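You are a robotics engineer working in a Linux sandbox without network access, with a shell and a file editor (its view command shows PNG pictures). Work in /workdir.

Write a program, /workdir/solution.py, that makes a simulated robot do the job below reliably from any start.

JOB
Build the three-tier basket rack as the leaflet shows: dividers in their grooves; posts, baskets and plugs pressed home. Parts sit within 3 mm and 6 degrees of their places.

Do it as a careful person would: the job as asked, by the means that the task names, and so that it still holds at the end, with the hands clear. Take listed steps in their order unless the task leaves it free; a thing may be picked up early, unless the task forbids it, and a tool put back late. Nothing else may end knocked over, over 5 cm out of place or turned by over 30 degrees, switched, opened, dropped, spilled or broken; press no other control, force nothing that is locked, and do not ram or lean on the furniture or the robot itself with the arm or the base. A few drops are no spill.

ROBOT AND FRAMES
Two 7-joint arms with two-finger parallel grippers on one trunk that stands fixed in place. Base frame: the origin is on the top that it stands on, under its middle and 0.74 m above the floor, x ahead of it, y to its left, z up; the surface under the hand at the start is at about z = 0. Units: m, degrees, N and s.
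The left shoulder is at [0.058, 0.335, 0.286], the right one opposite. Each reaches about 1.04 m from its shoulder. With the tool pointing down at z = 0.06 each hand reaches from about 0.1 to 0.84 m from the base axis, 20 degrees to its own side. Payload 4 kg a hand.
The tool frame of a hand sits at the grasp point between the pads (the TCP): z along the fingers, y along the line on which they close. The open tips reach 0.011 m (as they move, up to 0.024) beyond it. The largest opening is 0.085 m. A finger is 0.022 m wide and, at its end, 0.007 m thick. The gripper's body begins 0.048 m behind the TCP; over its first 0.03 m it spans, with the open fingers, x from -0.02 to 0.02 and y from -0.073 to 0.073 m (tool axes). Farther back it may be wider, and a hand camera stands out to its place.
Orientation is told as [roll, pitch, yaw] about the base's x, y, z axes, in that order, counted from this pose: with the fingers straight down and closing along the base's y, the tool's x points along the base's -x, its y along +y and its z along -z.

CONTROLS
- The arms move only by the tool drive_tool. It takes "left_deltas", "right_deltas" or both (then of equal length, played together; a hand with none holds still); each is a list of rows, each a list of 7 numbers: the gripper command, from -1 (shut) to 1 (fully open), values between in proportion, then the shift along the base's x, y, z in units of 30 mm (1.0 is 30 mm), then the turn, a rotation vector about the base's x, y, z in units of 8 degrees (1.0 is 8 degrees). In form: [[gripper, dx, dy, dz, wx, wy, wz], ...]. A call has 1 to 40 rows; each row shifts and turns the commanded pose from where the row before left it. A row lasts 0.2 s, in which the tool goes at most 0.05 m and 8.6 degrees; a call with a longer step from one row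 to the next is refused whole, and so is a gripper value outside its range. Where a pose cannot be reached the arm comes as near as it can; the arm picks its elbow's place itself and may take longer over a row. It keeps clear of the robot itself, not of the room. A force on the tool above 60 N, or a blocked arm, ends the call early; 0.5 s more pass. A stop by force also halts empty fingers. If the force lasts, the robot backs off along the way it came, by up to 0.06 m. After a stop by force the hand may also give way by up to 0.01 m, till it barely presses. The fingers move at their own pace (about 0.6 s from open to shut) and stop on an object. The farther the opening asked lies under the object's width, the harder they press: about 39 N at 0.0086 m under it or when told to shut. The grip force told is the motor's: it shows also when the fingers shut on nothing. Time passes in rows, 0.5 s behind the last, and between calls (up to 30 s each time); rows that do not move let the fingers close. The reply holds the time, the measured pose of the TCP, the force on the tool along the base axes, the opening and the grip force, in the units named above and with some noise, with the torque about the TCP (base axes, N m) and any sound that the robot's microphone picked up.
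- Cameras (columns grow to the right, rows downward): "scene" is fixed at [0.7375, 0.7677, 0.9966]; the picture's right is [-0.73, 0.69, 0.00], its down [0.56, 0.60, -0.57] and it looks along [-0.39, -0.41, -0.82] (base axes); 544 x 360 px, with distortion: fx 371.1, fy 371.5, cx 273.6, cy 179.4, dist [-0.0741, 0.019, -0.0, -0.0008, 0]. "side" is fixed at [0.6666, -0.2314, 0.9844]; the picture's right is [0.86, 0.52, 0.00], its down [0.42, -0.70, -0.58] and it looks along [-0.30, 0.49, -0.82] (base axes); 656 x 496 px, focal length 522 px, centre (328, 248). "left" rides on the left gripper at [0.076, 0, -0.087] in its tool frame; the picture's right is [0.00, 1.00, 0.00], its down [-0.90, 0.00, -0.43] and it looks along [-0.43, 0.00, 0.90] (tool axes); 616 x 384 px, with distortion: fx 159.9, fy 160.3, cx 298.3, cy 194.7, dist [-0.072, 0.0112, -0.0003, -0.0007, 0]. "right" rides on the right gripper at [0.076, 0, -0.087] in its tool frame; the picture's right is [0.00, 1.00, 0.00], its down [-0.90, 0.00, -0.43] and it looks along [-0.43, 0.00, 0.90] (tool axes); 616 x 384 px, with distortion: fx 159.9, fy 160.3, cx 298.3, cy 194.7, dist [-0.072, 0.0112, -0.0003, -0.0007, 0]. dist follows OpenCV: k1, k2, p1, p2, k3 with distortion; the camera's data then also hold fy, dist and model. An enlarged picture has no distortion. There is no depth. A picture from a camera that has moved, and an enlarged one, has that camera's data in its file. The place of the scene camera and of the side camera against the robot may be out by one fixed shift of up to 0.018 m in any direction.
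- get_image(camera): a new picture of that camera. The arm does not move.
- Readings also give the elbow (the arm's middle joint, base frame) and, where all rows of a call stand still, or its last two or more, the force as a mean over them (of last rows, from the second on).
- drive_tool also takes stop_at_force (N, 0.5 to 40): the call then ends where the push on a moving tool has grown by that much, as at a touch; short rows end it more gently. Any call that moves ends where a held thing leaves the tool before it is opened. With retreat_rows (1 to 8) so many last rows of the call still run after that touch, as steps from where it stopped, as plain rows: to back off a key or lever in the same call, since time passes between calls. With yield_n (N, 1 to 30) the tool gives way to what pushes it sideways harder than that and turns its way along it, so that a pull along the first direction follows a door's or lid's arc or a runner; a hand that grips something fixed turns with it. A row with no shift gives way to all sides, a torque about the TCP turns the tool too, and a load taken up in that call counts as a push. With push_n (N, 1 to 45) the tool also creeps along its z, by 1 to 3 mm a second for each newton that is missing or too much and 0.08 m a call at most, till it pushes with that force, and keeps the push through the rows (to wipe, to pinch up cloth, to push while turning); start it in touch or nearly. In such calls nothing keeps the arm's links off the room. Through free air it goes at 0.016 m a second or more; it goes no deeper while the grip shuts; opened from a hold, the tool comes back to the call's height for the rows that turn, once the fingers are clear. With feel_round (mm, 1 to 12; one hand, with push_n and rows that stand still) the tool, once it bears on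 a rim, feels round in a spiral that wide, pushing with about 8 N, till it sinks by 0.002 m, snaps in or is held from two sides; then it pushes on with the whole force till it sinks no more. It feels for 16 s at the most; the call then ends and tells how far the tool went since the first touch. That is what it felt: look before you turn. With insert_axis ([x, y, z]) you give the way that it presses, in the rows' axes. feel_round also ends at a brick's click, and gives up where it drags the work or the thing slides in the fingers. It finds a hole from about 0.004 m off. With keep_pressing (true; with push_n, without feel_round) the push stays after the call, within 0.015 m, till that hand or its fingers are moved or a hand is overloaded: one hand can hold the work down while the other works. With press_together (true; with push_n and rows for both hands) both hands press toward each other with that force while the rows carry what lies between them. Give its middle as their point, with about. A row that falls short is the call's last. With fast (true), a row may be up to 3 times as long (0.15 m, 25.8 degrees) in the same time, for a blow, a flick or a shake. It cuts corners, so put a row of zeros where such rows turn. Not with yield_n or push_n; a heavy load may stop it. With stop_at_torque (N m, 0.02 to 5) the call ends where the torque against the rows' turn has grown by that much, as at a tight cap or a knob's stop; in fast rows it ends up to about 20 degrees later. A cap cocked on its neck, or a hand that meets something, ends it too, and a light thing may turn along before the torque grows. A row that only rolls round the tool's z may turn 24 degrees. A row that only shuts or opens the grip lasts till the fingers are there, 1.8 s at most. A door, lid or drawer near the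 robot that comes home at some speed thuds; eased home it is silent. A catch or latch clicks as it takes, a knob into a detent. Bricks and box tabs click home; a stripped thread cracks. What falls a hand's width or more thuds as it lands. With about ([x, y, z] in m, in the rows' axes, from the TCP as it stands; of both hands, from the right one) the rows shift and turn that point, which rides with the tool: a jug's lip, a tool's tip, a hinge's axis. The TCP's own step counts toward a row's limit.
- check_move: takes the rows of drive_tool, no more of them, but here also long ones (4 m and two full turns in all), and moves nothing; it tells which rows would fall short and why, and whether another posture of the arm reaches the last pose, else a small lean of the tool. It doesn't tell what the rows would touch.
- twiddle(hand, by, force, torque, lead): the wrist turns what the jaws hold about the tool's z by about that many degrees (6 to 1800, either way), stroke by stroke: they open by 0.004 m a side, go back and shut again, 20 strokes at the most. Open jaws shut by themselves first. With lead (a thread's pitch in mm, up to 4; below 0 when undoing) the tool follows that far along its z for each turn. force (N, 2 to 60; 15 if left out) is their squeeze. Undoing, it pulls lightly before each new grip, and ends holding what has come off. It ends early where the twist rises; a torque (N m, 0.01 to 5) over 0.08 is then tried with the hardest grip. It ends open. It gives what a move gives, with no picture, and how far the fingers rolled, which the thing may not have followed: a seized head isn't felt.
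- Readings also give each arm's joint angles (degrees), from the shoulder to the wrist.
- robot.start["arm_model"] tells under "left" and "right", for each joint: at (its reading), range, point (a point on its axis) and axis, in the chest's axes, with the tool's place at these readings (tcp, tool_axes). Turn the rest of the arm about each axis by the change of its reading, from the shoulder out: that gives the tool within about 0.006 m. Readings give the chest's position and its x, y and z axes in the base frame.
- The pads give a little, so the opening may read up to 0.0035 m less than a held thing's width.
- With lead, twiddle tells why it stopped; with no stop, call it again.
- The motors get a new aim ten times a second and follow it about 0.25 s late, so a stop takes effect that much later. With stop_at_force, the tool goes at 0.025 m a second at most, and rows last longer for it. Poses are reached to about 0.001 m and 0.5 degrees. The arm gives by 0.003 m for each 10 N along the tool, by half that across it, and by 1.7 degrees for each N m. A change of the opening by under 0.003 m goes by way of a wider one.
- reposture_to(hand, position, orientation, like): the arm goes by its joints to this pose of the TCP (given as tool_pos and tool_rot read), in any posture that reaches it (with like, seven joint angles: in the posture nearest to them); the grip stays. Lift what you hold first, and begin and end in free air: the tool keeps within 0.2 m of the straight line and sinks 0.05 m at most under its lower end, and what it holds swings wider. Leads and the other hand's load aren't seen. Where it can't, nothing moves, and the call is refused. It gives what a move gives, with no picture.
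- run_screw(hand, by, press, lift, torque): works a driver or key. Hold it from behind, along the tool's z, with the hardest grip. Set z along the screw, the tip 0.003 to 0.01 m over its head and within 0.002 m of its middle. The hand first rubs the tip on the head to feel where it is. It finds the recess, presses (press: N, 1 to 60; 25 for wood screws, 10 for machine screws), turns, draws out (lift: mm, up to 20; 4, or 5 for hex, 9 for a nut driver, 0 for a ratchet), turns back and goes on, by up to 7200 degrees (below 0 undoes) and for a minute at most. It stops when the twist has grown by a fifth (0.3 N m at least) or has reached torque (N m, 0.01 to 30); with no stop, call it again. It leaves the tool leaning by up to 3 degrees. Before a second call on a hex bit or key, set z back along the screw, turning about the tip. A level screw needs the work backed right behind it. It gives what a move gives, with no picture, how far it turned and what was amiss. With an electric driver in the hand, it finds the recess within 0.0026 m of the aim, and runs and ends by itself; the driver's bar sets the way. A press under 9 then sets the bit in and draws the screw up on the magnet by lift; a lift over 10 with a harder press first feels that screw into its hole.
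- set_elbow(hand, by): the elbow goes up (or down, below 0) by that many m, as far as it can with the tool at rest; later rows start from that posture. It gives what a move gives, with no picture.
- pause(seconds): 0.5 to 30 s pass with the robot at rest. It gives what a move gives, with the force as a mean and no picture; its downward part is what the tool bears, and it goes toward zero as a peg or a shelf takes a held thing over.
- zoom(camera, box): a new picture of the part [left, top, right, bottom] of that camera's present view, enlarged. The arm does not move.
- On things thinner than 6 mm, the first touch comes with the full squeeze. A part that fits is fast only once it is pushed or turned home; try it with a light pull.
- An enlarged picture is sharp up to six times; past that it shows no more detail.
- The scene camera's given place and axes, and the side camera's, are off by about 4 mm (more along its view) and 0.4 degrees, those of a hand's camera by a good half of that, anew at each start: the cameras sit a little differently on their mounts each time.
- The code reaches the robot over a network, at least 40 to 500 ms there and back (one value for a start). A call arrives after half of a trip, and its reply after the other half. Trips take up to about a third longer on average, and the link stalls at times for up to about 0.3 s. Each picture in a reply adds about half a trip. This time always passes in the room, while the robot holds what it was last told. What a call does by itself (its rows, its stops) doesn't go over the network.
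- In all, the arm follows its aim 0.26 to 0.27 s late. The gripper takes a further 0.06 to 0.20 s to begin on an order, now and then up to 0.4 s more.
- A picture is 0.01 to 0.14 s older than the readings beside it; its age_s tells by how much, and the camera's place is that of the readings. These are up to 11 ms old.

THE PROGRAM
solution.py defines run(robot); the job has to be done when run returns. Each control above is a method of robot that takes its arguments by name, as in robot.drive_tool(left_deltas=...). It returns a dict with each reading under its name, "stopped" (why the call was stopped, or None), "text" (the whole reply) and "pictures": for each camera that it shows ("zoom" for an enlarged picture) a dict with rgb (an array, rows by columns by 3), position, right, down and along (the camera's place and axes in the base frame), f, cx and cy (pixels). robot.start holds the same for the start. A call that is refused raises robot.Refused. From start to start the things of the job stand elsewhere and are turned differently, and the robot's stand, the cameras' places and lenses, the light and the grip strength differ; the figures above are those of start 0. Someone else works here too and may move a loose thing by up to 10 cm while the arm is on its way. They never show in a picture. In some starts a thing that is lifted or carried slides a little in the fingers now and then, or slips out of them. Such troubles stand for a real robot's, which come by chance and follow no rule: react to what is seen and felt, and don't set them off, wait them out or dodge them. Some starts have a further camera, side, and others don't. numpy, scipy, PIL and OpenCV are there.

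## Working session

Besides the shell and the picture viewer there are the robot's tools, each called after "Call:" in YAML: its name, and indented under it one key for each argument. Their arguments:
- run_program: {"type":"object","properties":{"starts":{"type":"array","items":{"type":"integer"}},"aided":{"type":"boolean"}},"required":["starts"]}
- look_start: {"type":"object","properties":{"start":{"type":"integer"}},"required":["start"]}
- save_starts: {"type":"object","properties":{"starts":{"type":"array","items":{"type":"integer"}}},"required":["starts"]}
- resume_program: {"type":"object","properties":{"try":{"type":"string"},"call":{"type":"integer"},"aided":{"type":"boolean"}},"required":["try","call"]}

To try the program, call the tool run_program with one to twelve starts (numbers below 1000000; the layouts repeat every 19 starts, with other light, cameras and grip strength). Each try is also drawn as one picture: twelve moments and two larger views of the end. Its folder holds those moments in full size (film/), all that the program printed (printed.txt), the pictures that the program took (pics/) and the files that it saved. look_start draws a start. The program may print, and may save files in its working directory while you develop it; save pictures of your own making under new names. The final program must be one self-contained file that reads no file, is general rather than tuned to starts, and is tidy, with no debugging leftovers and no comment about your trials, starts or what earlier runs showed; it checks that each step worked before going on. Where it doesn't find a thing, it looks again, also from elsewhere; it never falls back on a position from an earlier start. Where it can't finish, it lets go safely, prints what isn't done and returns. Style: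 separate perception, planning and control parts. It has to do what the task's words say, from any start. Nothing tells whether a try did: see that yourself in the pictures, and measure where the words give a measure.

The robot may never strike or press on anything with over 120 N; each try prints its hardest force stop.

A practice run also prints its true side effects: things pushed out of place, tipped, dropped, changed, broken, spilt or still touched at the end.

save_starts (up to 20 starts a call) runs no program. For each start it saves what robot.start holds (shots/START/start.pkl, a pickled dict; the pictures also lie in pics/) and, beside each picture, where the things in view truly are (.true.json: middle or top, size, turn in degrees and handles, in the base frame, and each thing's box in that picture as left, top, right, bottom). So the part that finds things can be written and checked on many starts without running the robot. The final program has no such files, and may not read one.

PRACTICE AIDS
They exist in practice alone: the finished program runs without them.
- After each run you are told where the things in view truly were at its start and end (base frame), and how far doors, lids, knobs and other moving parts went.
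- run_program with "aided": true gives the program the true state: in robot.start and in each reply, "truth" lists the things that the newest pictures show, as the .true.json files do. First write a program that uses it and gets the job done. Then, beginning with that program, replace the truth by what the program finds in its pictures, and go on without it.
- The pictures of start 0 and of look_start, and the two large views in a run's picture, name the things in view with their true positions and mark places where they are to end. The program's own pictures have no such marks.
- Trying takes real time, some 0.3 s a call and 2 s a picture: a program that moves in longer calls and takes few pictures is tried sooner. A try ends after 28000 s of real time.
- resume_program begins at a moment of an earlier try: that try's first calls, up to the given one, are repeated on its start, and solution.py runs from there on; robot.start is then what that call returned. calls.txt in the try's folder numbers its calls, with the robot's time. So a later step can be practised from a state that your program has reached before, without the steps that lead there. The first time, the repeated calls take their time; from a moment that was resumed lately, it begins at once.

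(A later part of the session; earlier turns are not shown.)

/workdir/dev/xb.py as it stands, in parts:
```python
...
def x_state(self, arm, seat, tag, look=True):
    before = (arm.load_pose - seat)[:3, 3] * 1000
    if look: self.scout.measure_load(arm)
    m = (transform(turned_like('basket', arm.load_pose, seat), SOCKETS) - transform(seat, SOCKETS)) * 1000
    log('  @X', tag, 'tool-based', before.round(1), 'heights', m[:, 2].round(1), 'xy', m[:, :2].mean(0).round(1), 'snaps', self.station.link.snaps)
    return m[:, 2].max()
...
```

```bash
cd /workdir; cat tmp/fakeA.txt tmp/fakeB.txt | grep -v "rack is built" | cut -c1-150; for n in 0 1 2 3 4 8 9 12 14 16 17 18; do echo "--- $n"; grep -E "@X|@measure_posts|@check_tier" runs/017_start$n/log.txt | sed -E 's/ +/ /g; s/tool-based//; s/\[ /[/g; s/ \]/]/g' | cut -c1-130 | head -44; done
```

```text
1 l2.7 l3.0 l1.4 l1.6 l2.3 l2.7 l1.6 l1.7 l1.4 l1.5 l1.6 l2.0 l1.0 l1.3 l3.1 l0.7 l1.1 l2.2 sim 655 wall 66 pics 34 far 0.49
2 l2.7 l3.0 l1.5 l1.6 r1.5 r2.8 r1.6 l1.6 l1.4 l1.5 l1.6 l2.0 l1.0 l1.4 l3.6 l3.1 l2.4 l2.1 sim 661 wall 76 pics 34 far 0.49
3 l2.7 l3.0 l1.4 l1.5 l2.3 l2.7 l1.4 l1.7 l1.4 l1.5 l1.6 l2.0 l1.0 l1.4 l3.1 l0.7 l0.8 l2.1 sim 656 wall 59 pics 34 far 0.49
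4 l2.7 l3.0 l1.6 l1.6 l2.2 l3.3 l1.7 l1.7 l1.3 l1.5 l1.6 l1.9 l0.9 l1.4 l2.2 l3.2 l0.7 l2.2 sim 669 wall 72 pics 34 far 0.49
5 l2.7 l3.0 l1.4 l1.5 l2.3 l2.7 l1.4 l1.7 l1.4 l1.5 l1.6 l1.9 l0.9 l1.4 l3.1 l0.7 l2.4 l2.2 sim 659 wall 79 pics 34 far 0.49
6 l2.7 l3.0 l1.4 l1.6 l2.0 l2.7 l1.5 l1.6 l1.4 l1.5 l1.6 l2.0 l1.0 l1.4 l3.1 l0.7 l1.2 l2.1 sim 653 wall 55 pics 34 far 0.49
7 l2.7 l3.0 l1.4 l1.5 l2.3 l2.7 l1.4 l1.7 l1.4 l1.5 l1.6 l1.9 l0.9 l1.4 l3.7 l3.0 l2.2 l2.2 sim 660 wall 91 pics 34 far 0.52
8 l2.7 l3.0 l1.5 l1.7 l2.2 l2.6 l1.6 l2.2 l1.4 l1.5 l1.6 l1.9 l0.9 l1.4 l3.1 l0.7 l3.6 l2.1 sim 670 wall 560 pics 34 far 0.49
9 l2.7 l3.0 l1.5 l1.6 r1.5 r2.8 r2.2 l1.6 l1.4 l1.5 l1.6 l2.0 l1.0 l1.4 l1.0 l3.0 l0.7 l2.1 sim 669 wall 246 pics 34 far 0.49
12 l2.0 l2.2 l1.4 l1.5 l1.9 l2.4 l1.1 l1.3 l1.4 l1.6 l1.7 l1.8 l1.1 l1.5 l2.9 l2.2 l2.7 l1.2 sim 655 wall 70 pics 34 far 0.50
10 l2.7 l3.0 l1.4 l1.5 l2.3 l2.7 l1.7 l1.6 l1.4 l1.5 l1.6 l2.0 l1.0 l1.4 l3.1 l0.7 l1.0 l2.1 sim 656 wall 59 pics 34 far 0.49
11 l2.7 l3.0 l1.4 l1.6 l2.3 l2.7 l1.5 l1.7 l1.4 l1.5 l1.6 l2.0 l1.0 l1.4 l3.1 l1.1 l1.9 l2.1 sim 657 wall 61 pics 34 far 0.49
13 l2.7 l3.0 l1.4 l1.6 l2.0 l2.7 l1.5 l1.7 l1.4 l1.5 l1.6 l2.0 l1.0 l1.4 l3.1 l0.8 l1.3 l2.1 sim 659 wall 53 pics 34 far 0.49
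14 l2.7 l3.0 l1.4 l1.6 l2.0 l2.7 l1.5 l1.7 l1.4 l1.5 l1.6 l1.9 l1.0 l1.4 l2.3 l3.2 l1.1 l2.1 sim 661 wall 92 pics 34 far 0.49
15 l2.7 l3.0 l1.4 l1.5 l2.3 l2.7 l1.4 l1.7 l1.4 l1.5 l1.6 l2.0 l1.0 l1.4 l3.1 l0.7 l1.0 l2.1 sim 652 wall 55 pics 34 far 0.49
16 l2.7 l3.0 l1.6 l1.6 l2.2 l2.6 l1.6 l1.7 l1.4 l1.5 l1.6 l2.0 l0.9 l1.4 l3.1 l0.7 l2.0 l2.1 sim 660 wall 74 pics 34 far 0.49
17 l2.7 l3.0 l1.5 l1.6 r1.5 r2.8 r1.6 l1.6 l1.4 l1.5 l1.6 l2.0 l1.0 l1.4 l3.1 l0.7 l0.8 l2.1 sim 686 wall 253 pics 34 far 0.49
18 l2.7 l3.0 l1.4 l1.6 l2.3 l2.7 l1.5 l1.7 l1.4 l1.5 l1.6 l1.9 l1.0 l1.4 l2.6 l3.1 l0.7 l2.1 sim 655 wall 558 pics 34 far 0.49
--- 0
 @measure_posts [0.5 -0.5 0.] [0.1 -0.3 0.] [0.1 0.6 0.] [-0.4 0.1 0.] (1.3s)
 @check_tier [-0. -0.1 105.] [0. 0. 0.1] (1.4s)
 @X ===== trial W3 [2.8 -1.1 0.]
 @X push  [3.3 -0.8 10.] heights [9.9 10.4 9.7 10.2] xy [3.4 -1.2] snaps 4
 @X circle 1.5  [3.4 -0.9 6.6] heights [6.1 6.9 6.1 7.] xy [3. -0.6] snaps 4
 @X circle 2.5  [2.1 -1. 1.7] heights [2. 2.1 1.5 1.6] xy [2.1 -1.2] snaps 4
 @X RESULT W3 offset ok
 @measure_posts [1.1 0.9 0.] [1.4 0.6 0.] [0.2 1. -0.] [-0.3 0.7 -0.] (1.6s)
 @check_tier [-0.8 0.6 105.] [0. 0. -0.3] (1.7s)
 @X ===== trial F [0. -0. 0.]
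 @X push  [0.2 -0.2 6.8] heights [6.8 7.3 6.8 7.2] xy [0.1 0.1] snaps 9
 @X feel  [0.6 -0.2 0.4] heights [0.5 0.2 -0.1 -0.4] xy [0.4 -0.1] snaps 10
 @X RESULT F rough ok
--- 1
 @measure_posts [-0.3 -0.7 0.] [-0.3 -1. 0.] [0. 0.5 0.] [-1.6 0.4 0.2] (2.1s)
 @check_tier [-0.2 0.5 105.] [0. 0. 0.1] (2.2s)
 @X ===== trial W3 [0. -0. 0.]
 @X push  [-0. 0.3 7.1] heights [7.2 7.3 7.8 7.9] xy [-0.5 0.5] snaps 4
 @X circle 1.5  [-0.4 -0.2 1.] heights [1. 1.1 1.2 1.3] xy [-0.2 -0.1] snaps 4
 @X RESULT W3 rough ok
 @measure_posts [-0.1 0.8 0.4] [0.6 0.4 0.] [0.5 0. -0.] [-0.2 -0.8 0.] (1.7s)
 @check_tier [-0.1 0.2 105.] [0. 0. -0.1] (1.7s)
 @X ===== trial F [-2.9 -0.8 0.]
 @X push  [-2.1 -0.5 9.2] heights [9.6 9.8 9.3 9.5] xy [-2.5 -0.6] snaps 9
 @X feel  [3.7 -1.2 9.8] heights [10.4 9.9 9.7 9.2] xy [3.8 -1.3] snaps 9
 @X RESULT F offset FAILED
 @X ===== trial W6 [-2.9 -0.8 0.]
 @X push  [-2.2 -0.7 10.] heights [10. 10.1 9.6 9.8] xy [-2.2 -0.8] snaps 9
 @X circle 1.5  [-2.5 -0.7 9.9] heights [10.2 10.2 9.8 9.8] xy [-2.5 -0.6] snaps 9
 @X circle 2.5  [-2.4 -0.8 10.] heights [10. 10.1 9.8 9.9] xy [-2.4 -0.7] snaps 9
 @X circle 3.5  [-2. -0.3 10.] heights [9.9 10.2 9.6 9.9] xy [-2.1 -0.4] snaps 9
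 @X circle 4.5  [-2.4 -0.7 9.9] heights [9.8 10.1 9.6 9.9] xy [-2.4 -0.7] snaps 9
 @X circle 5.5  [-1.9 -0.5 9.8] heights [9.9 10.1 9.7 10.] xy [-1.8 -0.5] snaps 9
 @X RESULT W6 offset FAILED
 @X ===== trial W3 [-2.9 -0.8 0.]
 @X push  [-2.8 -0.5 9.8] heights [9.6 9.9 9.4 9.7] xy [-2.8 -0.6] snaps 9
 @X circle 1.5  [-2.1 -1.1 9.6] heights [9.9 10. 9.6 9.7] xy [-2.3 -0.8] snaps 9
 @X circle 2.5  [-2.6 -0.5 9.8] heights [9.9 10.2 9.6 9.8] xy [-2.7 -0.5] snaps 9
 @X circle 3.5  [-2. -0.6 9.7] heights [9.3 9.9 8.9 9.6] xy [-2. -0.7] snaps 9
 @X circle 4.5  [-3. -0.3 8.8] heights [7.8 8.4 8.8 9.4] xy [-2.8 -0.4] snaps 9
 @X circle 5.5  [-1.5 -0.7 0.9] heights [0.8 1.4 0.3 0.9] xy [-1.4 -0.5] snaps 9
 @X RESULT W3 offset ok
--- 2
 @measure_posts [0.2 -0.2 0.] [-0.1 -0.3 0.] [0.1 0.8 0.] [-0.3 0.1 0.] (1.9s)
 @check_tier [0.1 0. 105.] [0. 0. 0.1] (2.1s)
 @X ===== trial F [-2.9 -0.7 0.]
 @X push  [-2.8 -0.3 9.4] heights [9.6 10. 8.6 9.] xy [-3.1 -0.4] snaps 4
 @X feel  [-4.2 -5.7 9.3] heights [8.8 9.5 8.1 8.9] xy [-4.4 -5.4] snaps 4
 @X RESULT F offset FAILED
 @X ===== trial W6 [-2.9 -0.7 0.]
 @X push  [-2.9 0.2 9.7] heights [10. 10.1 8.9 8.9] xy [-2.5 0.3] snaps 4
 @X circle 1.5  [-1.8 -0.2 9.4] heights [9.9 10.4 9. 9.4] xy [-1.8 -0.2] snaps 4
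 @X circle 2.5  [-1.3 0. 9.8] heights [9.7 10.2 9. 9.5] xy [-1.4 0.1] snaps 4
 @X circle 3.5  [-1.7 0. 9.6] heights [9.8 10.3 8.9 9.4] xy [-1.6 -0.1] snaps 4
 @X circle 4.5  [-1.1 -0. 9.3] heights [9.8 10. 8.8 9.1] xy [-1.2 0.1] snaps 4
 @X circle 5.5  [-1.6 0.3 9.5] heights [9.8 10.1 8.8 9.1] xy [-1.6 0.2] snaps 4
 @X RESULT W6 offset FAILED
 @X ===== trial W3 [-2.9 -0.7 0.]
 @X push  [-2.9 -0.8 9.2] heights [9.5 10. 8.9 9.4] xy [-3.3 -0.9] snaps 4
 @X circle 1.5  [-3.5 -0.5 9.5] heights [9.1 9.6 8.7 9.2] xy [-3.4 -0.6] snaps 4
 @X circle 2.5  [-2.1 -0.7 9.2] heights [9.9 10.1 9. 9.2] xy [-2.3 -0.8] snaps 4
 @X circle 3.5  [-2.3 -1. 9.2] heights [9.2 10.1 8.3 9.2] xy [-2.3 -1.1] snaps 4
 @X circle 4.5  [-0.4 -1.3 0.5] heights [0.5 0.9 -0.2 0.3] xy [-0.8 -1.2] snaps 4
 @X RESULT W3 offset ok
 @measure_posts [0.9 0.6 0.] [1.2 0.3 0.] [0.9 0.2 -0.] [0.4 -0.5 0.] (1.5s)
 @check_tier [-0.2 0.9 105.] [0. 0. -0.1] (1.6s)
 @X ===== trial W6 [-0. 0. 0.]
 @X push  [-0.1 0. 1.3] heights [1.5 1.3 1.5 1.3] xy [-0. 0.4] snaps 9
 @X RESULT W6 rough ok
--- 3
 @measure_posts [0.2 -0.3 0.] [0.5 -0. -0.] [0.2 0.7 0.] [-0.2 0. 0.] (1.1s)
 @check_tier [0.1 -0.2 105.] [0. 0. 0.1] (1.2s)
 @X ===== trial F [-0. -0. 0.]
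 @X push  [0. -0.2 7.3] heights [6.2 6.9 7.2 7.9] xy [-0.2 0.2] snaps 4
 @X feel  [0.7 0. 0.4] heights [0.6 0.6 0.2 0.2] xy [0.8 -0.1] snaps 5
 @X RESULT F rough ok
 @measure_posts [1. 0.6 -0.] [2. -0.4 0.] [1.4 0.3 -0.] [0.7 -0.4 0.] (1.4s)
 @check_tier [-0. 1.3 105.] [0. 0. -0.2] (1.5s)
 @X ===== trial W6 [0.3 3. 0.]
 @X push  [0.7 2.9 9.3] heights [9.8 10.1 9.3 9.7] xy [0.7 2.6] snaps 9
 @X circle 1.5  [0.9 2.5 9.6] heights [9.9 10. 9.4 9.6] xy [0.8 2.6] snaps 9
 @X circle 2.5  [0.8 2.6 9.8] heights [9.9 10.1 9.4 9.6] xy [0.8 2.6] snaps 9
 @X circle 3.5  [0.9 2.5 9.8] heights [10. 10.3 9.3 9.6] xy [0.9 2.5] snaps 9
 @X circle 4.5  [0.8 2.7 9.8] heights [10. 10.3 9.4 9.7] xy [0.8 2.7] snaps 9
 @X circle 5.5  [1.1 2.5 10.] heights [9.8 10.4 9.4 10.] xy [1.1 2.4] snaps 9
 @X RESULT W6 offset FAILED
 @X ===== trial W3 [0.3 3. 0.]
 @X push  [0.3 2.9 9.7] heights [9.9 10.3 9.4 9.8] xy [0.2 2.6] snaps 9
 @X circle 1.5  [0.5 2.6 9.9] heights [9.8 10.2 9.3 9.7] xy [0.5 2.6] snaps 9
 @X circle 2.5  [0.3 2.1 8.7] heights [7.7 8.1 9.2 9.6] xy [0.4 2.2] snaps 9
 @X circle 3.5  [0.4 2.1 7.9] heights [6.4 6.9 9.1 9.5] xy [0.7 2.3] snaps 9
 @X circle 4.5  [0.8 2.8 7.6] heights [4.8 5.1 8.9 9.2] xy [0.5 2.8] snaps 9
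 @X circle 5.5  [0.3 3. 6.3] heights [3.6 4. 8.9 9.3] xy [0.2 3.] snaps 9
 @X RESULT W3 offset FAILED
 @X ===== trial F [0.3 3. 0.]
 @X push  [0.8 2.4 8.3] heights [6.3 6.1 9.7 9.4] xy [0.9 2.5] snaps 9
 @X feel  [6.6 1.6 5.6] heights [1.9 0.6 10.8 9.4] xy [6.4 1.5] snaps 9
 @X RESULT F offset FAILED
 @measure_posts [2. 1.1 -0.] [2.9 1.9 0.] [1.9 -0. -0.] [1.4 -1.8 0.] (1.6s)
 @check_tier [-0.3 2. 105.] [0. 0. -0.2] (1.8s)
 @measure_posts [0.1 0.5 0.] [1.4 0.5 0.] [0.5 0.2 -0.] [0.5 -0.7 0.] (1.1s)
 @check_tier [-0.1 0.6 105.] [0. 0. -0.1] (1.1s)
--- 4
 @measure_posts [-0. -1.5 0.] [0.1 0.2 -0.] [0.2 0.9 0.] [-0.5 -0. 0.] (1.2s)
 @check_tier [-0.1 0. 105.] [0. 0. -0.] (1.4s)
 @X ===== trial W6 [-1. 2.8 0.]
 @X push  [-0. 2.6 9.9] heights [9.3 8.6 10.8 10.1] xy [-0.1 2.8] snaps 4
 @X circle 1.5  [0.1 2.7 9.7] heights [9.1 8.3 11.1 10.3] xy [0.2 2.6] snaps 4
 @X circle 2.5  [-0. 2.5 9.7] heights [9.3 8.4 11.1 10.2] xy [-0.1 2.4] snaps 4
 @X circle 3.5  [-0.2 2.6 9.8] heights [9.5 8.6 11.4 10.4] xy [-0.2 3.] snaps 4
 @X circle 4.5  [-0.2 2.8 10.] heights [9.7 8.7 11.8 10.8] xy [-0.2 2.6] snaps 4
 @X circle 5.5  [-0.1 2.7 7.2] heights [4.5 3.1 10. 8.6] xy [-0.2 3.1] snaps 4
 @X RESULT W6 offset FAILED
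 @X ===== trial W3 [-1. 2.8 0.]
 @X push  [-0.9 2.4 8.6] heights [8. 8.2 9.7 9.9] xy [-0.9 2.9] snaps 4
 @X circle 1.5  [-0.9 3. 1.] heights [0.6 0.9 1.3 1.6] xy [-1.1 3.3] snaps 4
 @X RESULT W3 offset ok
 @measure_posts [0.7 0.4 0.] [2.3 1.3 0.] [1.9 -0.3 -0.] [0.8 -0.2 0.] (1.1s)
 @check_tier [-0.3 1.4 105.] [0. 0. 0.] (1.2s)
 @X ===== trial W3 [-0. 0. 0.]
 @X push  [0.2 -0. 7.4] heights [7.7 8.1 6.5 6.9] xy [0.4 -0.] snaps 9
 @X circle 1.5  [0.1 -0.2 0.9] heights [0.8 0.7 1. 0.9] xy [-0. 0.1] snaps 9
 @X RESULT W3 rough ok
--- 8
 @measure_posts [0. 0.7 0.] [0.3 1. -0.] [-0.3 0.6 0.] [0.8 0.6 0.] (2.2s)
 @check_tier [0.7 -0.2 105.] [0. 0. -0.] (2.3s)
 @X ===== trial F [1.7 -2.5 0.]
 @X push  [1.4 -2.9 9.5] heights [9.5 10.1 9.2 9.8] xy [1.2 -3.2] snaps 4
 @X feel  [0.7 -8.8 9.7] heights [9.2 10.3 8.7 9.8] xy [0.7 -8.4] snaps 4
 @X RESULT F offset FAILED
 @X ===== trial W6 [1.7 -2.5 0.]
 @X push  [1.7 -2.2 9.2] heights [9.6 9.7 9.5 9.6] xy [1.4 -2.2] snaps 4
 @X circle 1.5  [1.6 -2.7 9.4] heights [9.4 9. 10.2 9.9] xy [1.6 -2.7] snaps 4
 @X circle 2.5  [1.9 -2.4 9.6] heights [9.4 9.3 10.2 10.1] xy [2. -2.5] snaps 4
 @X circle 3.5  [1.9 -3.6 6.8] heights [2.7 2.7 8.8 8.8] xy [2. -3.4] snaps 4
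 @X circle 4.5  [2.6 -2.5 4.] heights [0.7 -0.4 8.7 7.6] xy [2.4 -2.5] snaps 4
 @X circle 5.5  [2.3 -2.5 4.1] heights [0.7 -0.2 8.7 7.8] xy [2.5 -2.4] snaps 4
 @X RESULT W6 offset FAILED
 @X ===== trial W3 [1.7 -2.5 0.]
 @X push  [1.8 -2.6 6.7] heights [6.9 6.8 6.3 6.2] xy [1.3 -2.7] snaps 4
 @X circle 1.5  [0.7 -2. 0.9] heights [1.1 1. 0.8 0.6] xy [0.9 -2.2] snaps 4
 @X RESULT W3 offset ok
 @measure_posts [1. 0.9 0.] [1.5 0.8 0.] [-0.1 0.4 -0.] [-0.4 -0.2 -0.] (1.4s)
 @check_tier [-0.5 0.5 105.] [0. 0. -0.3] (1.5s)
 @X ===== trial W6 [-0. -0. 0.]
 @X push  [-0. 0.7 1.8] heights [1.5 2.4 0.7 1.6] xy [0.2 0.3] snaps 9
 @X RESULT W6 rough ok
--- 9
 @measure_posts [0.1 -0.9 0.] [0.1 -0.4 0.] [0. 0.3 0.] [-0.3 0.4 0.] (2.0s)
 @check_tier [-0.2 0. 105.] [0. 0. 0.] (2.1s)
 @X ===== trial F [-0. 0. 0.]
 @X push  [-0.1 -0.5 4.2] heights [4.1 5. 3.6 4.6] xy [0.4 -0.5] snaps 4
 @X RESULT F rough ok
 @measure_posts [0.5 0.5 0.] [1.3 0.9 0.] [1.3 0.3 -0.] [0.5 0.2 0.] (1.2s)
 @check_tier [-0.5 0.9 105.] [0. 0. 0.] (1.3s)
 @X ===== trial W6 [-1.4 -2.6 0.]
 @X push  [-1.1 -2.7 10.5] heights [9.8 10. 9.4 9.5] xy [-1.1 -2.8] snaps 9
 @X circle 1.5  [-0.8 -2.8 9.6] heights [9.6 10. 9.3 9.7] xy [-1. -2.9] snaps 9
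 @X circle 2.5  [-0.7 -2.9 9.8] heights [9.8 10.1 9.4 9.7] xy [-0.8 -2.8] snaps 9
 @X circle 3.5  [-0.7 -3.3 6.] heights [7. 9.9 0.6 3.5] xy [-1. -3.4] snaps 9
 @X circle 4.5  [-1.5 -2.7 4.8] heights [7.7 10.1 -0.4 1.9] xy [-1.1 -3.3] snaps 9
 @X circle 5.5  [-0.9 -3.4 4.9] heights [8.2 10.1 -0.5 1.4] xy [-1.1 -3.5] snaps 9
 @X RESULT W6 offset FAILED
 @X ===== trial W3 [-1.4 -2.6 0.]
 @X push  [-0.8 -3. 9.1] heights [9.9 9.6 8.5 8.3] xy [-0.8 -3.2] snaps 9
 @X circle 1.5  [-0.9 -2.9 8.8] heights [9.6 9.5 7.5 7.5] xy [-1. -3.] snaps 9
 @X circle 2.5  [-1.2 -3.2 7.3] heights [9.2 9.7 5. 5.5] xy [-1.2 -3.3] snaps 9
 @X circle 3.5  [-0.9 -3. 5.5] heights [9.2 9.7 1.8 2.4] xy [-1. -3.1] snaps 9
 @X circle 4.5  [-1.3 -3.2 4.8] heights [9.3 9.4 -0.2 -0.1] xy [-1.3 -3.2] snaps 9
 @X circle 5.5  [-1.1 -3.7 2.8] heights [6.6 6.1 -0.3 -0.8] xy [-1.1 -3.8] snaps 9
 @X RESULT W3 offset FAILED
 @X ===== trial F [-1.4 -2.6 0.]
 @X push  [-1.3 -2.3 7.4] heights [7.8 8. 6.9 7.1] xy [-1. -2.6] snaps 9
 @X feel  [-0.9 -2.4 0.7] heights [1.7 0.6 0.9 -0.1] xy [-0.9 -2.2] snaps 9
 @X RESULT F offset ok
--- 12
 @measure_posts [-0.7 1.1 0.] [-0.4 1. 0.] [-0.7 1.2 0.] [0.1 -0.3 -0.] (3.5s)
 @check_tier [0.7 0.4 105.] [0. 0. 0.1] (3.6s)
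 @X ===== trial W3 [-1.2 -2.8 0.]
 @X push  [-0.9 -3.2 10.] heights [10.3 11. 9.9 10.6] xy [-0.9 -3.9] snaps 4
 @X circle 1.5  [-0.9 -3.4 10.4] heights [10.2 10.5 10.1 10.4] xy [-0.8 -3.2] snaps 4
 @X circle 2.5  [-0.2 -3.3 10.4] heights [10.5 10.6 10.2 10.3] xy [-0.1 -3.2] snaps 4
 @X circle 3.5  [-1. -3.5 5.4] heights [4.9 5.7 4.7 5.5] xy [-1. -3.8] snaps 4
 @X RESULT W3 offset ok
 @measure_posts [1. -0.9 -0.] [0.8 -0.1 0.] [-0.5 0.5 -0.9] [0.3 1.3 -0.3] (3.6s)
 @check_tier [-0.2 0.4 105.] [0. 0. -0.1] (3.7s)
 @X ===== trial F [-0. 0. 0.]
 @X push  [0.2 0.3 10.5] heights [9.7 9.8 10.7 10.8] xy [0. 0.4] snaps 8
 @X feel  [-0.2 0.6 5.5] heights [-0.2 0.9 8.5 9.7] xy [-0.2 1.1] snaps 9
 @X RESULT F rough FAILED
 @X ===== trial W6 [-0. 0. 0.]
 @X push  [0.4 0.2 0.7] heights [1.1 1.3 0.9 1.1] xy [0.4 0.4] snaps 9
 @X RESULT W6 rough ok
--- 14
 @measure_posts [-0. -0.3 0.] [-0.1 -0.3 0.] [0.4 1.4 0.] [-0.5 0.1 0.] (1.9s)
 @check_tier [0.2 0.1 105.] [0. 0. 0.1] (2.1s)
 @X ===== trial F [0.7 2.9 0.]
 @X push  [1. 2.5 10.] heights [-0.5 0.5 4.2 5.2] xy [-0. 1.4] snaps 4
 @X RESULT F offset ok
 @measure_posts [0.6 0.5 0.] [1.3 1.4 0.] [-0.2 1.4 -0.] [-0.2 1. -0.] (1.1s)
 @check_tier [-1.1 0.4 105.] [0. 0. -0.2] (1.3s)
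 @X ===== trial W6 [-0. -0. 0.]
 @X push  [0.3 -0.2 6.3] heights [9.4 8. 5.5 4.1] xy [0.3 -0.4] snaps 9
 @X circle 1.5  [0.4 -0.2 -0.4] heights [-0.2 0.1 -0.4 -0.1] xy [0.2 -0.4] snaps 10
 @X RESULT W6 rough ok
--- 16
 @measure_posts [0.2 -0.3 0.] [-0.3 -0. -0.] [-0. 0.5 0.] [-0.5 0.1 0.] (1.6s)
 @check_tier [0.1 0.1 105.] [0. 0. 0.] (1.7s)
 @measure_posts [0.6 0.7 0.] [0.5 0.6 -0.] [0.3 1. 0.1] [0.8 0. -0.] (1.4s)
 @check_tier [0.6 -0.6 105.] [0. 0. 0.1] (1.5s)
 @X ===== trial W6 [2.7 -1.3 0.]
 @X push  [2.3 -1. 9.2] heights [9.3 9.8 8.9 9.4] xy [2.5 -1.2] snaps 4
 @X circle 1.5  [2.9 -1.1 9.4] heights [9.4 10. 8.7 9.3] xy [2.9 -1.1] snaps 4
 @X circle 2.5  [3.3 -1.2 9.4] heights [9.8 10.5 8.9 9.7] xy [3.2 -1.] snaps 4
 @X circle 3.5  [3.4 -0.5 9.7] heights [9.8 10.4 9. 9.6] xy [3.5 -0.4] snaps 4
 @X circle 4.5  [3.4 -0.9 9.7] heights [9.8 10.5 8.8 9.5] xy [3.4 -1.] snaps 4
 @X circle 5.5  [3.4 -0.5 9.8] heights [9.6 10.2 8.9 9.5] xy [3.3 -0.6] snaps 4
 @X RESULT W6 offset FAILED
 @X ===== trial W3 [2.7 -1.3 0.]
 @X push  [2.8 -0.5 9.4] heights [9.8 10. 8.9 9.1] xy [3. -0.4] snaps 4
 @X circle 1.5  [3.2 -1. 9.3] heights [9.6 9.8 8.9 9.] xy [3.8 -1.] snaps 4
 @X circle 2.5  [3.8 -1.1 9.2] heights [10.5 10.4 8.6 8.5] xy [3.5 -1.1] snaps 4
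 @X circle 3.5  [3.4 -1. 8.9] heights [9.7 10. 6.2 6.5] xy [3.6 -1.1] snaps 4
 @X circle 4.5  [3.2 -0.7 4.6] heights [9.5 9.7 -0.5 -0.2] xy [3. -0.9] snaps 4
 @X circle 5.5  [4.1 -1.8 4.2] heights [10.3 10. -0.5 -0.7] xy [4.2 -1.8] snaps 4
 @X RESULT W3 offset FAILED
 @X ===== trial F [2.7 -1.3 0.]
 @X push  [2.3 -0.4 8.5] heights [10. 10. 7.5 7.5] xy [2.5 -0.5] snaps 4
 @X feel  [3.3 -6.6 4.1] heights [9.6 9.6 -0.7 -0.7] xy [3.2 -6.9] snaps 4
 @X RESULT F offset FAILED
 @measure_posts [1.8 -4.5 0.] [3.1 -6.9 1.6] [0.1 -1.5 -0.] [0.8 -0.1 -0.] (7.3s)
--- 17
 @measure_posts [-0.3 1.8 0.] [-0.9 1.9 0.] [-1. 1.6 0.1] [0.4 0.2 0.] (2.3s)
 @check_tier [1.4 0.5 105.] [0. 0. 0.] (2.4s)
 @X ===== trial W6 [-0. -0. 0.]
 @X push  [-0.2 -0.1 -0.2] heights [-0.9 -0.6 -0.7 -0.3] xy [-0.4 -0.2] snaps 5
 @X RESULT W6 rough ok
 @measure_posts [0. 0.2 0.] [0.6 0.1 0.] [0.6 0.5 -0.] [-0.3 -0.1 -0.] (1.2s)
 @check_tier [-0.2 0.2 105.] [0. 0. -0.1] (1.3s)
 @X ===== trial W3 [2.7 1.3 0.]
 @X push  [3. 1.3 10.5] heights [9.7 9.9 9.4 9.7] xy [2.8 1.4] snaps 9
 @X circle 1.5  [2.5 1.1 9.5] heights [9.5 9.9 9.1 9.4] xy [2.5 1.1] snaps 9
 @X circle 2.5  [3.2 1.6 5.8] heights [5.2 5.6 6. 6.5] xy [3.1 1.2] snaps 9
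 @X circle 3.5  [2.4 1.1 0.9] heights [0.7 0.8 0.8 0.9] xy [2.7 1.] snaps 9
 @X RESULT W3 offset ok
--- 18
 @measure_posts [0.5 -0.2 0.] [-0.1 -0.1 0.] [-0.1 -0.1 0.] [-0.4 0.1 0.] (2.2s)
 @check_tier [-0.1 0. 105.] [0. 0. 0.1] (2.4s)
 @measure_posts [-0.3 1.2 0.] [-0.9 1.2 0.] [-0.1 0.9 0.] [0.2 0. -0.] (2.0s)
 @check_tier [0.8 0.3 105.] [0. 0. -0.1] (2.2s)
 @X ===== trial W3 [2.2 2. 0.]
 @X push  [2.5 2.6 9.2] heights [9.5 9.9 9.2 9.6] xy [2.5 2.4] snaps 4
 @X circle 1.5  [2.7 1.7 9.4] heights [9.5 9.5 9. 9.1] xy [2.8 1.7] snaps 4
 @X circle 2.5  [2.3 1.9 4.2] heights [4.3 4.3 3.7 3.8] xy [2.2 1.6] snaps 4
 @X RESULT W3 offset ok
 @measure_posts [0.9 0.8 0.] [1. 1.7 0.] [-0.1 1.4 -0.] [0.3 1. -0.] (1.0s)
 @check_tier [-1.2 0.6 105.] [0. 0. -0.1] (1.1s)
 @X ===== trial F [0. -0. 0.]
 @X push  [0.5 0.1 7.4] heights [7.6 8.1 7.1 7.5] xy [0.2 -0.] snaps 9
 @X feel  [0.4 0.3 0.] heights [-0.4 -0.4 -0.2 -0.2] xy [0.5 0.2] snaps 10
 @X RESULT F rough ok
```

```bash
cd /workdir && grep -E "@entered basket|PRINT|@check_tier|@bring|@choose_grasp.*basket|@measure_posts|@sight_basket" runs/017_start3/log.txt | sed -E 's/ +/ /g; s/\[ /[/g; s/ \]/]/g' | awk '/RESULT|did not go/{f=1} f' | cut -c1-120 | grep -v "@sight_basket yellow" | head -80
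```

```text
PRINT yellow basket on the pink basket: the yellow basket did not go in
 @bring seat [220.7 299.4 282.6] [0.1 -0.1 -89.9] (0.3s)
 @entered basket False touch [0. -0.2 9.8] then [-0.2 -0.1 10.2]
 @entered basket False touch [2.8 -0.8 10.] then [2.5 -0.9 9.8]
 @entered basket False touch [-2.3 -0.7 10.] then [-2.1 -0.7 10.4]
 @entered basket False touch [1.3 1.7 10.5] then [1.3 1.5 10.1]
 @entered basket False touch [-1.4 -2.9 10.] then [-1.2 -2.3 10.3]
 @entered basket False touch [-1.2 2.2 10.5] then [-1.3 1.8 10.1]
 @entered basket False touch [1.2 -1.4 9.5] then [0.9 -1.3 9.7]
PRINT yellow basket on the pink basket: the yellow basket did not go in
 @bring seat [220.7 299.4 282.6] [0.1 -0.1 -89.9] (0.3s)
 @entered basket False touch [-0.2 -0.1 8.7] then [-0.1 -0.6 9.1]
 @entered basket False touch [2.4 0. 9.6] then [2.3 -0.1 9.2]
 @entered basket False touch [-2.7 0.1 10.4] then [-2.7 0. 10.4]
 @entered basket False touch [1.6 1.9 10.1] then [1.6 2.4 10.3]
 @entered basket False touch [-0.4 -2. 9.9] then [-0.1 -2.3 10.1]
 @entered basket False touch [-0.3 3.2 10.] then [-0.5 3.2 10.3]
 @entered basket False touch [1.4 -1.6 9.6] then [1.9 -1.7 9.3]
 @entered basket False touch [3.2 1.5 10.] then [3. 2. 10.1]
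 @entered basket False touch [-0.2 4.9 10.3] then [-0.5 4.7 10.2]
 @entered basket False touch [-3.5 1.7 10.2] then [-3.3 1.8 10.]
 @entered basket False touch [-3.2 -2.2 9.9] then [-3.2 -1.8 9.9]
 @entered basket False touch [0.9 -3.8 10.2] then [0.8 -4.1 9.9]
 @entered basket False touch [3.1 -2.6 9.7] then [3.3 -2.3 10.1]
PRINT yellow basket on the pink basket: the yellow basket did not go in
PRINT yellow basket on the pink basket: the yellow basket was put down
 @choose_grasp ===== yellow basket [0.2182 -0.0061 0.06] left hold 0.00 passing=False cost 1.07 (3.1s)
 @sight_basket pink None (0.0s)
 @measure_posts [2. 1.1 -0.] [2.9 1.9 0.] [1.9 -0. -0.] [1.4 -1.8 0.] (1.6s)
 @check_tier [-0.3 2. 105.] [0. 0. -0.2] (1.8s)
 @bring seat [221.5 299.6 282.6] [0.1 -0.1 -89.9] (0.8s)
 @entered basket False touch [0.2 0.4 5.4] then [0.3 0.7 4.6]
PRINT yellow basket on the pink basket: the yellow basket did not go in
 @bring seat [221.5 299.6 282.6] [0.1 -0.1 -89.9] (0.4s)
 @entered basket False touch [0.3 0.1 4.6] then [0.8 0.3 4.8]
 @entered basket False touch [2.6 -0.6 14.8] then [2.1 -0.7 8.8]
 @entered basket False touch [-2.4 -0.1 10.3] then [-2.4 -0.5 10.1]
 @entered basket False touch [1. 1.8 10.1] then [1.2 2.4 10.]
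 @entered basket False touch [-1.3 -2.5 10.] then [-1.2 -2.7 10.2]
 @entered basket False touch [-1.7 2.6 10.2] then [-2. 2.5 10.2]
 @entered basket False touch [0.8 -2.2 8.9] then [0.8 -2.5 8.7]
PRINT yellow basket on the pink basket: the yellow basket did not go in
 @bring seat [221.5 299.6 282.6] [0.1 -0.1 -89.9] (0.3s)
 @entered basket False touch [-0.1 0.1 8.6] then [0. 0. 8.2]
 @entered basket False touch [2.8 0.3 10.3] then [2.5 0.6 10.]
 @entered basket False touch [-1.7 0.6 9.] then [-1.7 0.7 9.4]
 @entered basket False touch [0.7 2.7 10.1] then [0.8 2.8 10.1]
 @entered basket False touch [-1.4 -2. 4.2] then [-0.9 -2.3 5.1]
 @entered basket False touch [-0.4 2.1 10.1] then [-0.6 2.1 9.8]
 @entered basket False touch [1.6 -2.6 9.8] then [1.3 -2.8 10.]
 @entered basket False touch [3.7 1.2 10.] then [3.9 1.2 10.3]
 @entered basket False touch [-0.5 4.7 10.4] then [-0.6 4.9 10.3]
 @entered basket False touch [-3.8 2. 9.9] then [-3.5 1.9 9.8]
 @entered basket False touch [-4.2 -3.2 10.] then [-4.3 -3.2 10.2]
 @entered basket False touch [-0.4 -4.1 10.3] then [-0.6 -4. 10.]
 @entered basket False touch [3.5 -2.4 9.8] then [3.7 -2.8 10.]
PRINT yellow basket on the pink basket: the yellow basket did not go in
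PRINT yellow basket on the pink basket: the yellow basket was put down
 @choose_grasp ===== yellow basket [0.2172 -0.0065 0.06] left hold 0.00 passing=False cost 1.05 (2.7s)
 @sight_basket pink None (0.0s)
 @measure_posts [0.1 0.5 0.] [1.4 0.5 0.] [0.5 0.2 -0.] [0.5 -0.7 0.] (1.1s)
 @check_tier [-0.1 0.6 105.] [0. 0. -0.1] (1.1s)
 @bring seat [220.1 299.5 282.6] [0.1 -0.1 -89.8] (0.6s)
 @entered basket True touch [0.4 0.4 -0.1] then [0.5 -0.1 -0.1]
PRINT The rack is built.
```

```bash
cd /workdir && for n in 0 1 2 3 4 8 9 12 14 16 17 18; do grep -h "@_calibrate" runs/017_start$n/log.txt | sed -E 's/ +/ /g; s/array//g' | cut -c1-190; done; grep -E "@entered post|@bring|@sight_basket|@best|PRINT|TRUE short post \[0.[23][03]" runs/017_start12/log.txt | sed -E 's/ +/ /g; s/\[ /[/g; s/ \]/]/g' | cut -c1-150 | head -90
```

```text
 @_calibrate [218.6 299.4 72. ] [ 0. -0. 90.1] [([-0.39, 0.97, -0.53, -0.11, 0.15, 0.08]), ([-2.23, -0.78, -0.86, -0.11, 0.09, -0.01])] (3.9s)
 @_calibrate [217.6 299.7 72.5] [-0. 0. 89.9] [([ 1.52, 3.58, -2.03, 0.04, 0.18, 0.2 ]), ([ 2.36, -1.31, 3. , -0.04, -0.12, 0.18])] (4.4s)
 @_calibrate [219.1 299.5 71.9] [-0. 0. 89.9] [([-0.45, -1.34, -0.77, 0.32, 0.07, -0.03]), ([-2.96, -0.5 , -5.24, 0.18, 0.11, -0.25])] (4.1s)
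 @_calibrate [218.7 299.2 72.3] [-0. -0. 90.2] [([ 0.21, 1.63, 0.93, -0.05, 0.1 , -0.13]), ([-0.64, 0.28, 1.79, 0.17, 0.35, -0.11])] (4.3s)
 @_calibrate [217.3 300. 72.4] [ 0. 0. 89.7] [([ 1.77, 2.08, 5.23, 0.03, -0.12, 0.07]), ([ 1.8 , 0.48, -1.19, -0.14, -0.14, 0.17])] (4.1s)
 @_calibrate [217.8 299. 72.7] [-0. 0. 89.9] [([ 1.39, 1.36, 0.27, 0.03, 0.02, -0.03]), ([-2.2 , -0.9 , 5.01, 0.04, 0.13, -0.14])] (4.0s)
 @_calibrate [217.5 299.9 72.7] [-0. -0. 89.8] [([ 0. , -0.55, 1.78, 0.26, -0.02, 0.26]), ([ 2.58, 0.03, 0.79, -0.18, -0.07, -0.02])] (4.1s)
 @_calibrate [268.9 300. 71.8] [-0. -0. 89.6] [([ 4.26, 1.79, -0.9 , 0.35, -0.27, 0.1 ]), ([-0.22, 0.28, 2.36, 0.11, 0.12, 0.17])] (4.3s)
 @_calibrate [217.8 299.2 72.6] [-0. 0. 89.8] [([ 0.64, 2.07, 0.17, 0.31, -0.09, 0.11]), ([ 0.2 , 0.43, -1.42, -0.03, -0.08, 0.15])] (4.3s)
 @_calibrate [218.4 300.2 71.8] [ 0. 0. 89.6] [([-0.9 , 2.77, 4.9 , 0.13, -0.14, -0.05]), ([ 1.67, 1.72, 2.5 , -0.07, 0.04, 0.43])] (3.9s)
 @_calibrate [217.9 299.2 72.2] [ 0. 0. 89.9] [([1.98, 2.83, 2.55, 0. , 0.28, 0.01]), ([ 4.1 , -1.62, -0.95, 0.35, -0.05, 0.13])] (4.3s)
 @_calibrate [217.5 299.4 72.7] [ 0. 0. 89.8] [([ 0.59, -0.8 , 3.83, 0.36, 0.04, 0.13]), ([-0.85, 2.14, 3.44, -0.05, -0.15, 0.09])] (4.2s)
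 TRUE short post [0.335, 0.189, 0.184] yaw 134.0 tilt 0
 @best post 0.25 [334.9 190.1 236.6] [-0.3 0.6 119.8] d=[-0.3 -0.4 0.1] [-0.1 0.4 0.] foot=[1. -0.6 0.1] (0.2s)
 @sight_basket blue 36 [269.2 300.9 71.8] [-0. -0. 89.5] d=[0.9 -0.3 0.] [0. -0. -0.1] (0.2s)
 @bring seat [334.3 190.4 164.8] [-0. -0. 119.5] (1.0s)
 @entered post True touch [-0.3 -0.1 6.8] then [0.6 -0.5 0.5]
 TRUE short post [0.335, 0.189, 0.113] yaw 134.0 tilt 0
 TRUE short post [0.337, 0.41, 0.184] yaw 89.0 tilt 0
 @best post 0.76 [336.6 411. 236.8] [-0.1 0. 134.5] d=[-0.3 -0.5 0.1] [-0.1 -0.2 0.] foot=[0.4 0.5 0.1] (0.3s)
 @sight_basket blue 112 [268.1 300.9 71.9] [-0. 0. 89.6] d=[-0. 1.1 0.1] [0. 0.1 0.1] (0.2s)
 @bring seat [334.8 410.6 164.8] [0. 0. 134.6] (1.1s)
 @entered post True touch [-1. -0.3 6.6] then [0.2 -0.4 0.2]
 TRUE short post [0.335, 0.41, 0.113] yaw 89.0 tilt 0
 TRUE short post [0.202, 0.19, 0.184] yaw 150.0 tilt 0
 @best post 0.38 [202.2 191.3 237.2] [-0.1 0.1 134.8] d=[-0.7 -0.4 0.5] [-0.1 0.1 0.] foot=[1. -0.2 0.5] (0.3s)
 @sight_basket blue 110 [270.1 300.1 71.8] [-0. 0.1 89.6] d=[-0.9 -2. -0.1] [-0. 0. -0.] (0.2s)
 @bring seat [203.4 190.6 164.9] [0. 0.1 134.6] (0.7s)
 @entered post False touch [1.2 0.3 11.8] then [1.4 0.2 11.3]
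PRINT post on the blue basket: the post did not go in
 TRUE short post [0.204, 0.19, 0.184] yaw 150.0 tilt 0
 @best post 0.43 [205.4 189.1 237.6] [-0. -0.2 134.7] d=[-2.9 -0.4 0.6] [-0. -0.2 0.] foot=[2.1 -1.5 0.6] (0.5s)
 @sight_basket blue 111 [270. 300.1 71.7] [-0. 0.1 89.6] d=[-0. 0. -0.1] [-0. 0. 0.] (0.2s)
 @bring seat [203.3 190.6 164.9] [0.1 0.1 134.6] (1.2s)
 @entered post True touch [-0.7 0.2 6.8] then [0.2 0.7 1.4]
 TRUE short post [0.203, 0.191, 0.113] yaw 149.0 tilt 0
 TRUE short post [0.335, 0.191, 0.113] yaw 134.0 tilt 0
 TRUE short post [0.205, 0.41, 0.184] yaw 104.0 tilt 0
 @best post 0.52 [205.7 410.1 237.1] [-0.2 -0.2 104.6] d=[-0.7 -0.8 0.6] [-0.1 -0.1 0.] foot=[1.1 -0.3 0.6] (0.2s)
 @sight_basket blue 67 [269.1 301.7 71.6] [-0. 0.1 89.7] d=[1.6 1. -0.1] [0. 0. 0.1] (0.1s)
 @bring seat [203.6 412.2 164.4] [0. 0.1 104.7] (1.4s)
 @entered post True touch [-0.7 -0.1 8.] then [-0.6 -0.2 0.6]
 TRUE short post [0.203, 0.411, 0.113] yaw 103.0 tilt 0
 @sight_basket blue 99 [269.8 301.2 71.7] [-0. 0.1 89.5] d=[-0.5 -0.8 0.] [0. -0. -0.2] (0.2s)
 @best post 0.73 [334.2 191.8 164.8] [-0.1 0.3 89.5] d=[1.1 0.7 0.] [-0.1 0.2 -0.] foot=[-0.5 0.7 0.] (0.5s)
 @best post 0.47 [202.5 192.9 164.8] [-0.1 0.4 89.5] d=[1. 0.4 0.] [-0.1 0.3 -0.] foot=[-0.2 0.4 0.] (0.4s)
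 @best post 0.69 [336.1 412. 164.5] [-0.2 0.4 89.5] d=[1.2 0.7 0.] [-0.2 0.3 -0.] foot=[-0.3 0.6 0.] (0.4s)
 @best post 0.53 [204.9 411.6 164.5] [0. -0. 89.5] d=[-0.3 -0.1 -0.] [0. -0.1 -0.] foot=[0. -0.1 -0.] (0.4s)
 @sight_basket pink 93 [206.4 10.5 60.3] [0.1 0.2 101.3] d=[1.6 1.1 0.3] [0.1 0.2 -0.1] (0.1s)
 @sight_basket pink 79 [270.5 302.9 240.4] [1.2 -0.1 -90.8] d=[-1.2 1.4 -1.2] [1.3 -0.1 -0.7] (0.2s)
 @bring seat [269.4 302.1 176.7] [0. -0.1 -90.5] (0.7s)
 @sight_basket pink 65 [268.6 298.2 187.1] [0.3 0. -90.] d=[0.7 0.1 0.5] [0.1 0.1 0.5] (0.1s)
 @sight_basket pink 59 [268.6 298.8 186.9] [0.1 -0.1 -89.9] d=[-0.1 0.1 -0.2] [-0.1 -0.1 0.1] (0.2s)
 @sight_basket pink 63 [269.3 298.9 187.1] [0.1 0. -89.9] d=[-0. 0.1 0.] [0.2 -0. 0.] (0.2s)
 TRUE short post [0.201, 0.408, 0.113] yaw 103.0 tilt 2
 TRUE short post [0.202, 0.188, 0.113] yaw 149.0 tilt 2
 TRUE short post [0.334, 0.189, 0.113] yaw 133.0 tilt 2
 TRUE short post [0.333, 0.409, 0.113] yaw 88.0 tilt 1
 @sight_basket pink 69 [268.4 298.3 181.8] [0.4 -0. -90.] d=[0.2 -0.1 -0.2] [-0. -0. -0.1] (0.1s)
 @sight_basket pink 71 [267.5 298. 178.9] [0.6 -0.6 -90.] d=[4.1 -1.9 2.2] [0.6 -0.5 0.5] (0.2s)
 @sight_basket pink 70 [268.4 298. 177.6] [0.2 -0.4 -90.] d=[4.1 -0.9 0.9] [0.2 -0.3 0.5] (0.1s)
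 TRUE short post [0.335, 0.186, 0.289] yaw 134.0 tilt 0
 @best post 0.23 [333.4 187.9 341.9] [0.1 0.5 134.7] d=[-0.2 -0.2 0.2] [-0. 0.3 0.] foot=[0.8 -0.3 0.2] (0.2s)
 @sight_basket pink 53 [268.7 297.9 176.7] [0. -0.1 -90.] d=[0.1 0.3 0.] [0. 0. 0.4] (0.1s)
 @bring seat [334.6 187.9 269.8] [0. 0.1 135.] (0.7s)
 @entered post True touch [-0.1 0.4 6.3] then [1.4 -0.2 0.3]
 TRUE short post [0.335, 0.187, 0.219] yaw 134.0 tilt 1
 TRUE short post [0.203, 0.186, 0.289] yaw 120.0 tilt 0
 @best post 0.34 [203.2 188.2 341.6] [0.1 0.4 119.7] d=[-0.3 -0.6 0.2] [-0.1 0.4 0.] foot=[1.2 -0.4 0.2] (0.2s)
 @sight_basket pink 98 [269.6 298. 176.8] [0. 0. -89.9] d=[-0.1 0.9 0.1] [0. 0.1 0.2] (0.1s)
 @bring seat [203.8 187.9 269.7] [-0. -0. 120.1] (0.6s)
 @entered post True touch [-0.3 -0.6 6.1] then [-0.6 -0.7 0.1]
 TRUE short post [0.205, 0.187, 0.219] yaw 120.0 tilt 1
 TRUE short post [0.337, 0.189, 0.219] yaw 134.0 tilt 0
 TRUE short post [0.204, 0.188, 0.113] yaw 149.0 tilt 2
 TRUE short post [0.336, 0.189, 0.113] yaw 133.0 tilt 2
 TRUE short post [0.336, 0.406, 0.29] yaw 135.0 tilt 0
 @best post 0.71 [335.9 408.4 342.5] [-0. 0.5 120.] d=[-0.6 -0.6 0.3] [-0.1 0.4 0.] foot=[1.3 -0.7 0.3] (0.2s)
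 @sight_basket pink 49 [268.7 298.6 176.8] [0. -0. -89.6] d=[-0.6 -0.9 0.1] [-0. -0. 0.2] (0.2s)
 @bring seat [334. 409. 269.8] [0. 0. 120.4] (1.0s)
 @entered post True touch [0.5 0.5 6.3] then [1.9 0. 0.3]
 TRUE short post [0.336, 0.408, 0.219] yaw 135.0 tilt 0
 TRUE short post [0.204, 0.409, 0.113] yaw 103.0 tilt 1
 TRUE short post [0.203, 0.407, 0.289] yaw -150.0 tilt 0
 @best post 0.50 [202.4 409. 341.6] [0.1 0.3 135.4] d=[-0.3 -0.6 0.3] [-0.1 0.6 0.] foot=[1.5 -0.4 0.3] (0.3s)
 @sight_basket pink 67 [270.3 299.2 176.9] [0. -0. -90.] d=[-0.6 1.7 0.1] [-0. -0. -0.3] (0.1s)
 @bring seat [204.2 409.2 269.9] [0. 0. 135.] (5.4s)
 @entered post False touch [-0.4 -0.3 12.6] then [-0.4 -0.4 11.3]
PRINT post on the pink basket: the post did not go in
 TRUE short post [0.205, 0.408, 0.289] yaw -150.0 tilt 0
 TRUE short post [0.334, 0.409, 0.219] yaw 135.0 tilt 0
 TRUE short post [0.204, 0.189, 0.219] yaw 119.0 tilt 1
 TRUE short post [0.335, 0.19, 0.219] yaw 133.0 tilt 0
 TRUE short post [0.203, 0.189, 0.113] yaw 148.0 tilt 0
 @best post 0.50 [206.3 408. 342.3] [0.1 0.2 134.9] d=[-2.5 -0.4 0.6] [-0.1 -0. 0.] foot=[2.2 -1.4 0.6] (0.5s)
 @sight_basket pink 75 [268.6 299.8 177.1] [-0. -0. -89.9] d=[-0.6 -1.7 0.1] [-0. -0. 0.1] (0.1s)
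 @bring seat [202.4 409.8 270.] [0. 0. 135.1] (1.2s)
 @entered post True touch [-0.3 -0.8 6.6] then [1. -0.4 0.6]
 TRUE short post [0.202, 0.409, 0.219] yaw -150.0 tilt 1
 TRUE short post [0.202, 0.409, 0.113] yaw 103.0 tilt 0
 @sight_basket pink 17 [268. 299.9 177.1] [-0. -0. -90.] d=[-0.1 -0.6 0.] [0. -0. -0.1] (0.2s)
 @best post 0.73 [203. 409.1 269.9] [-0.3 0.4 -90.] d=[0.9 1. -0.] [-0.3 0.5 -0.] foot=[0.5 -0.1 -0.] (0.4s)
```

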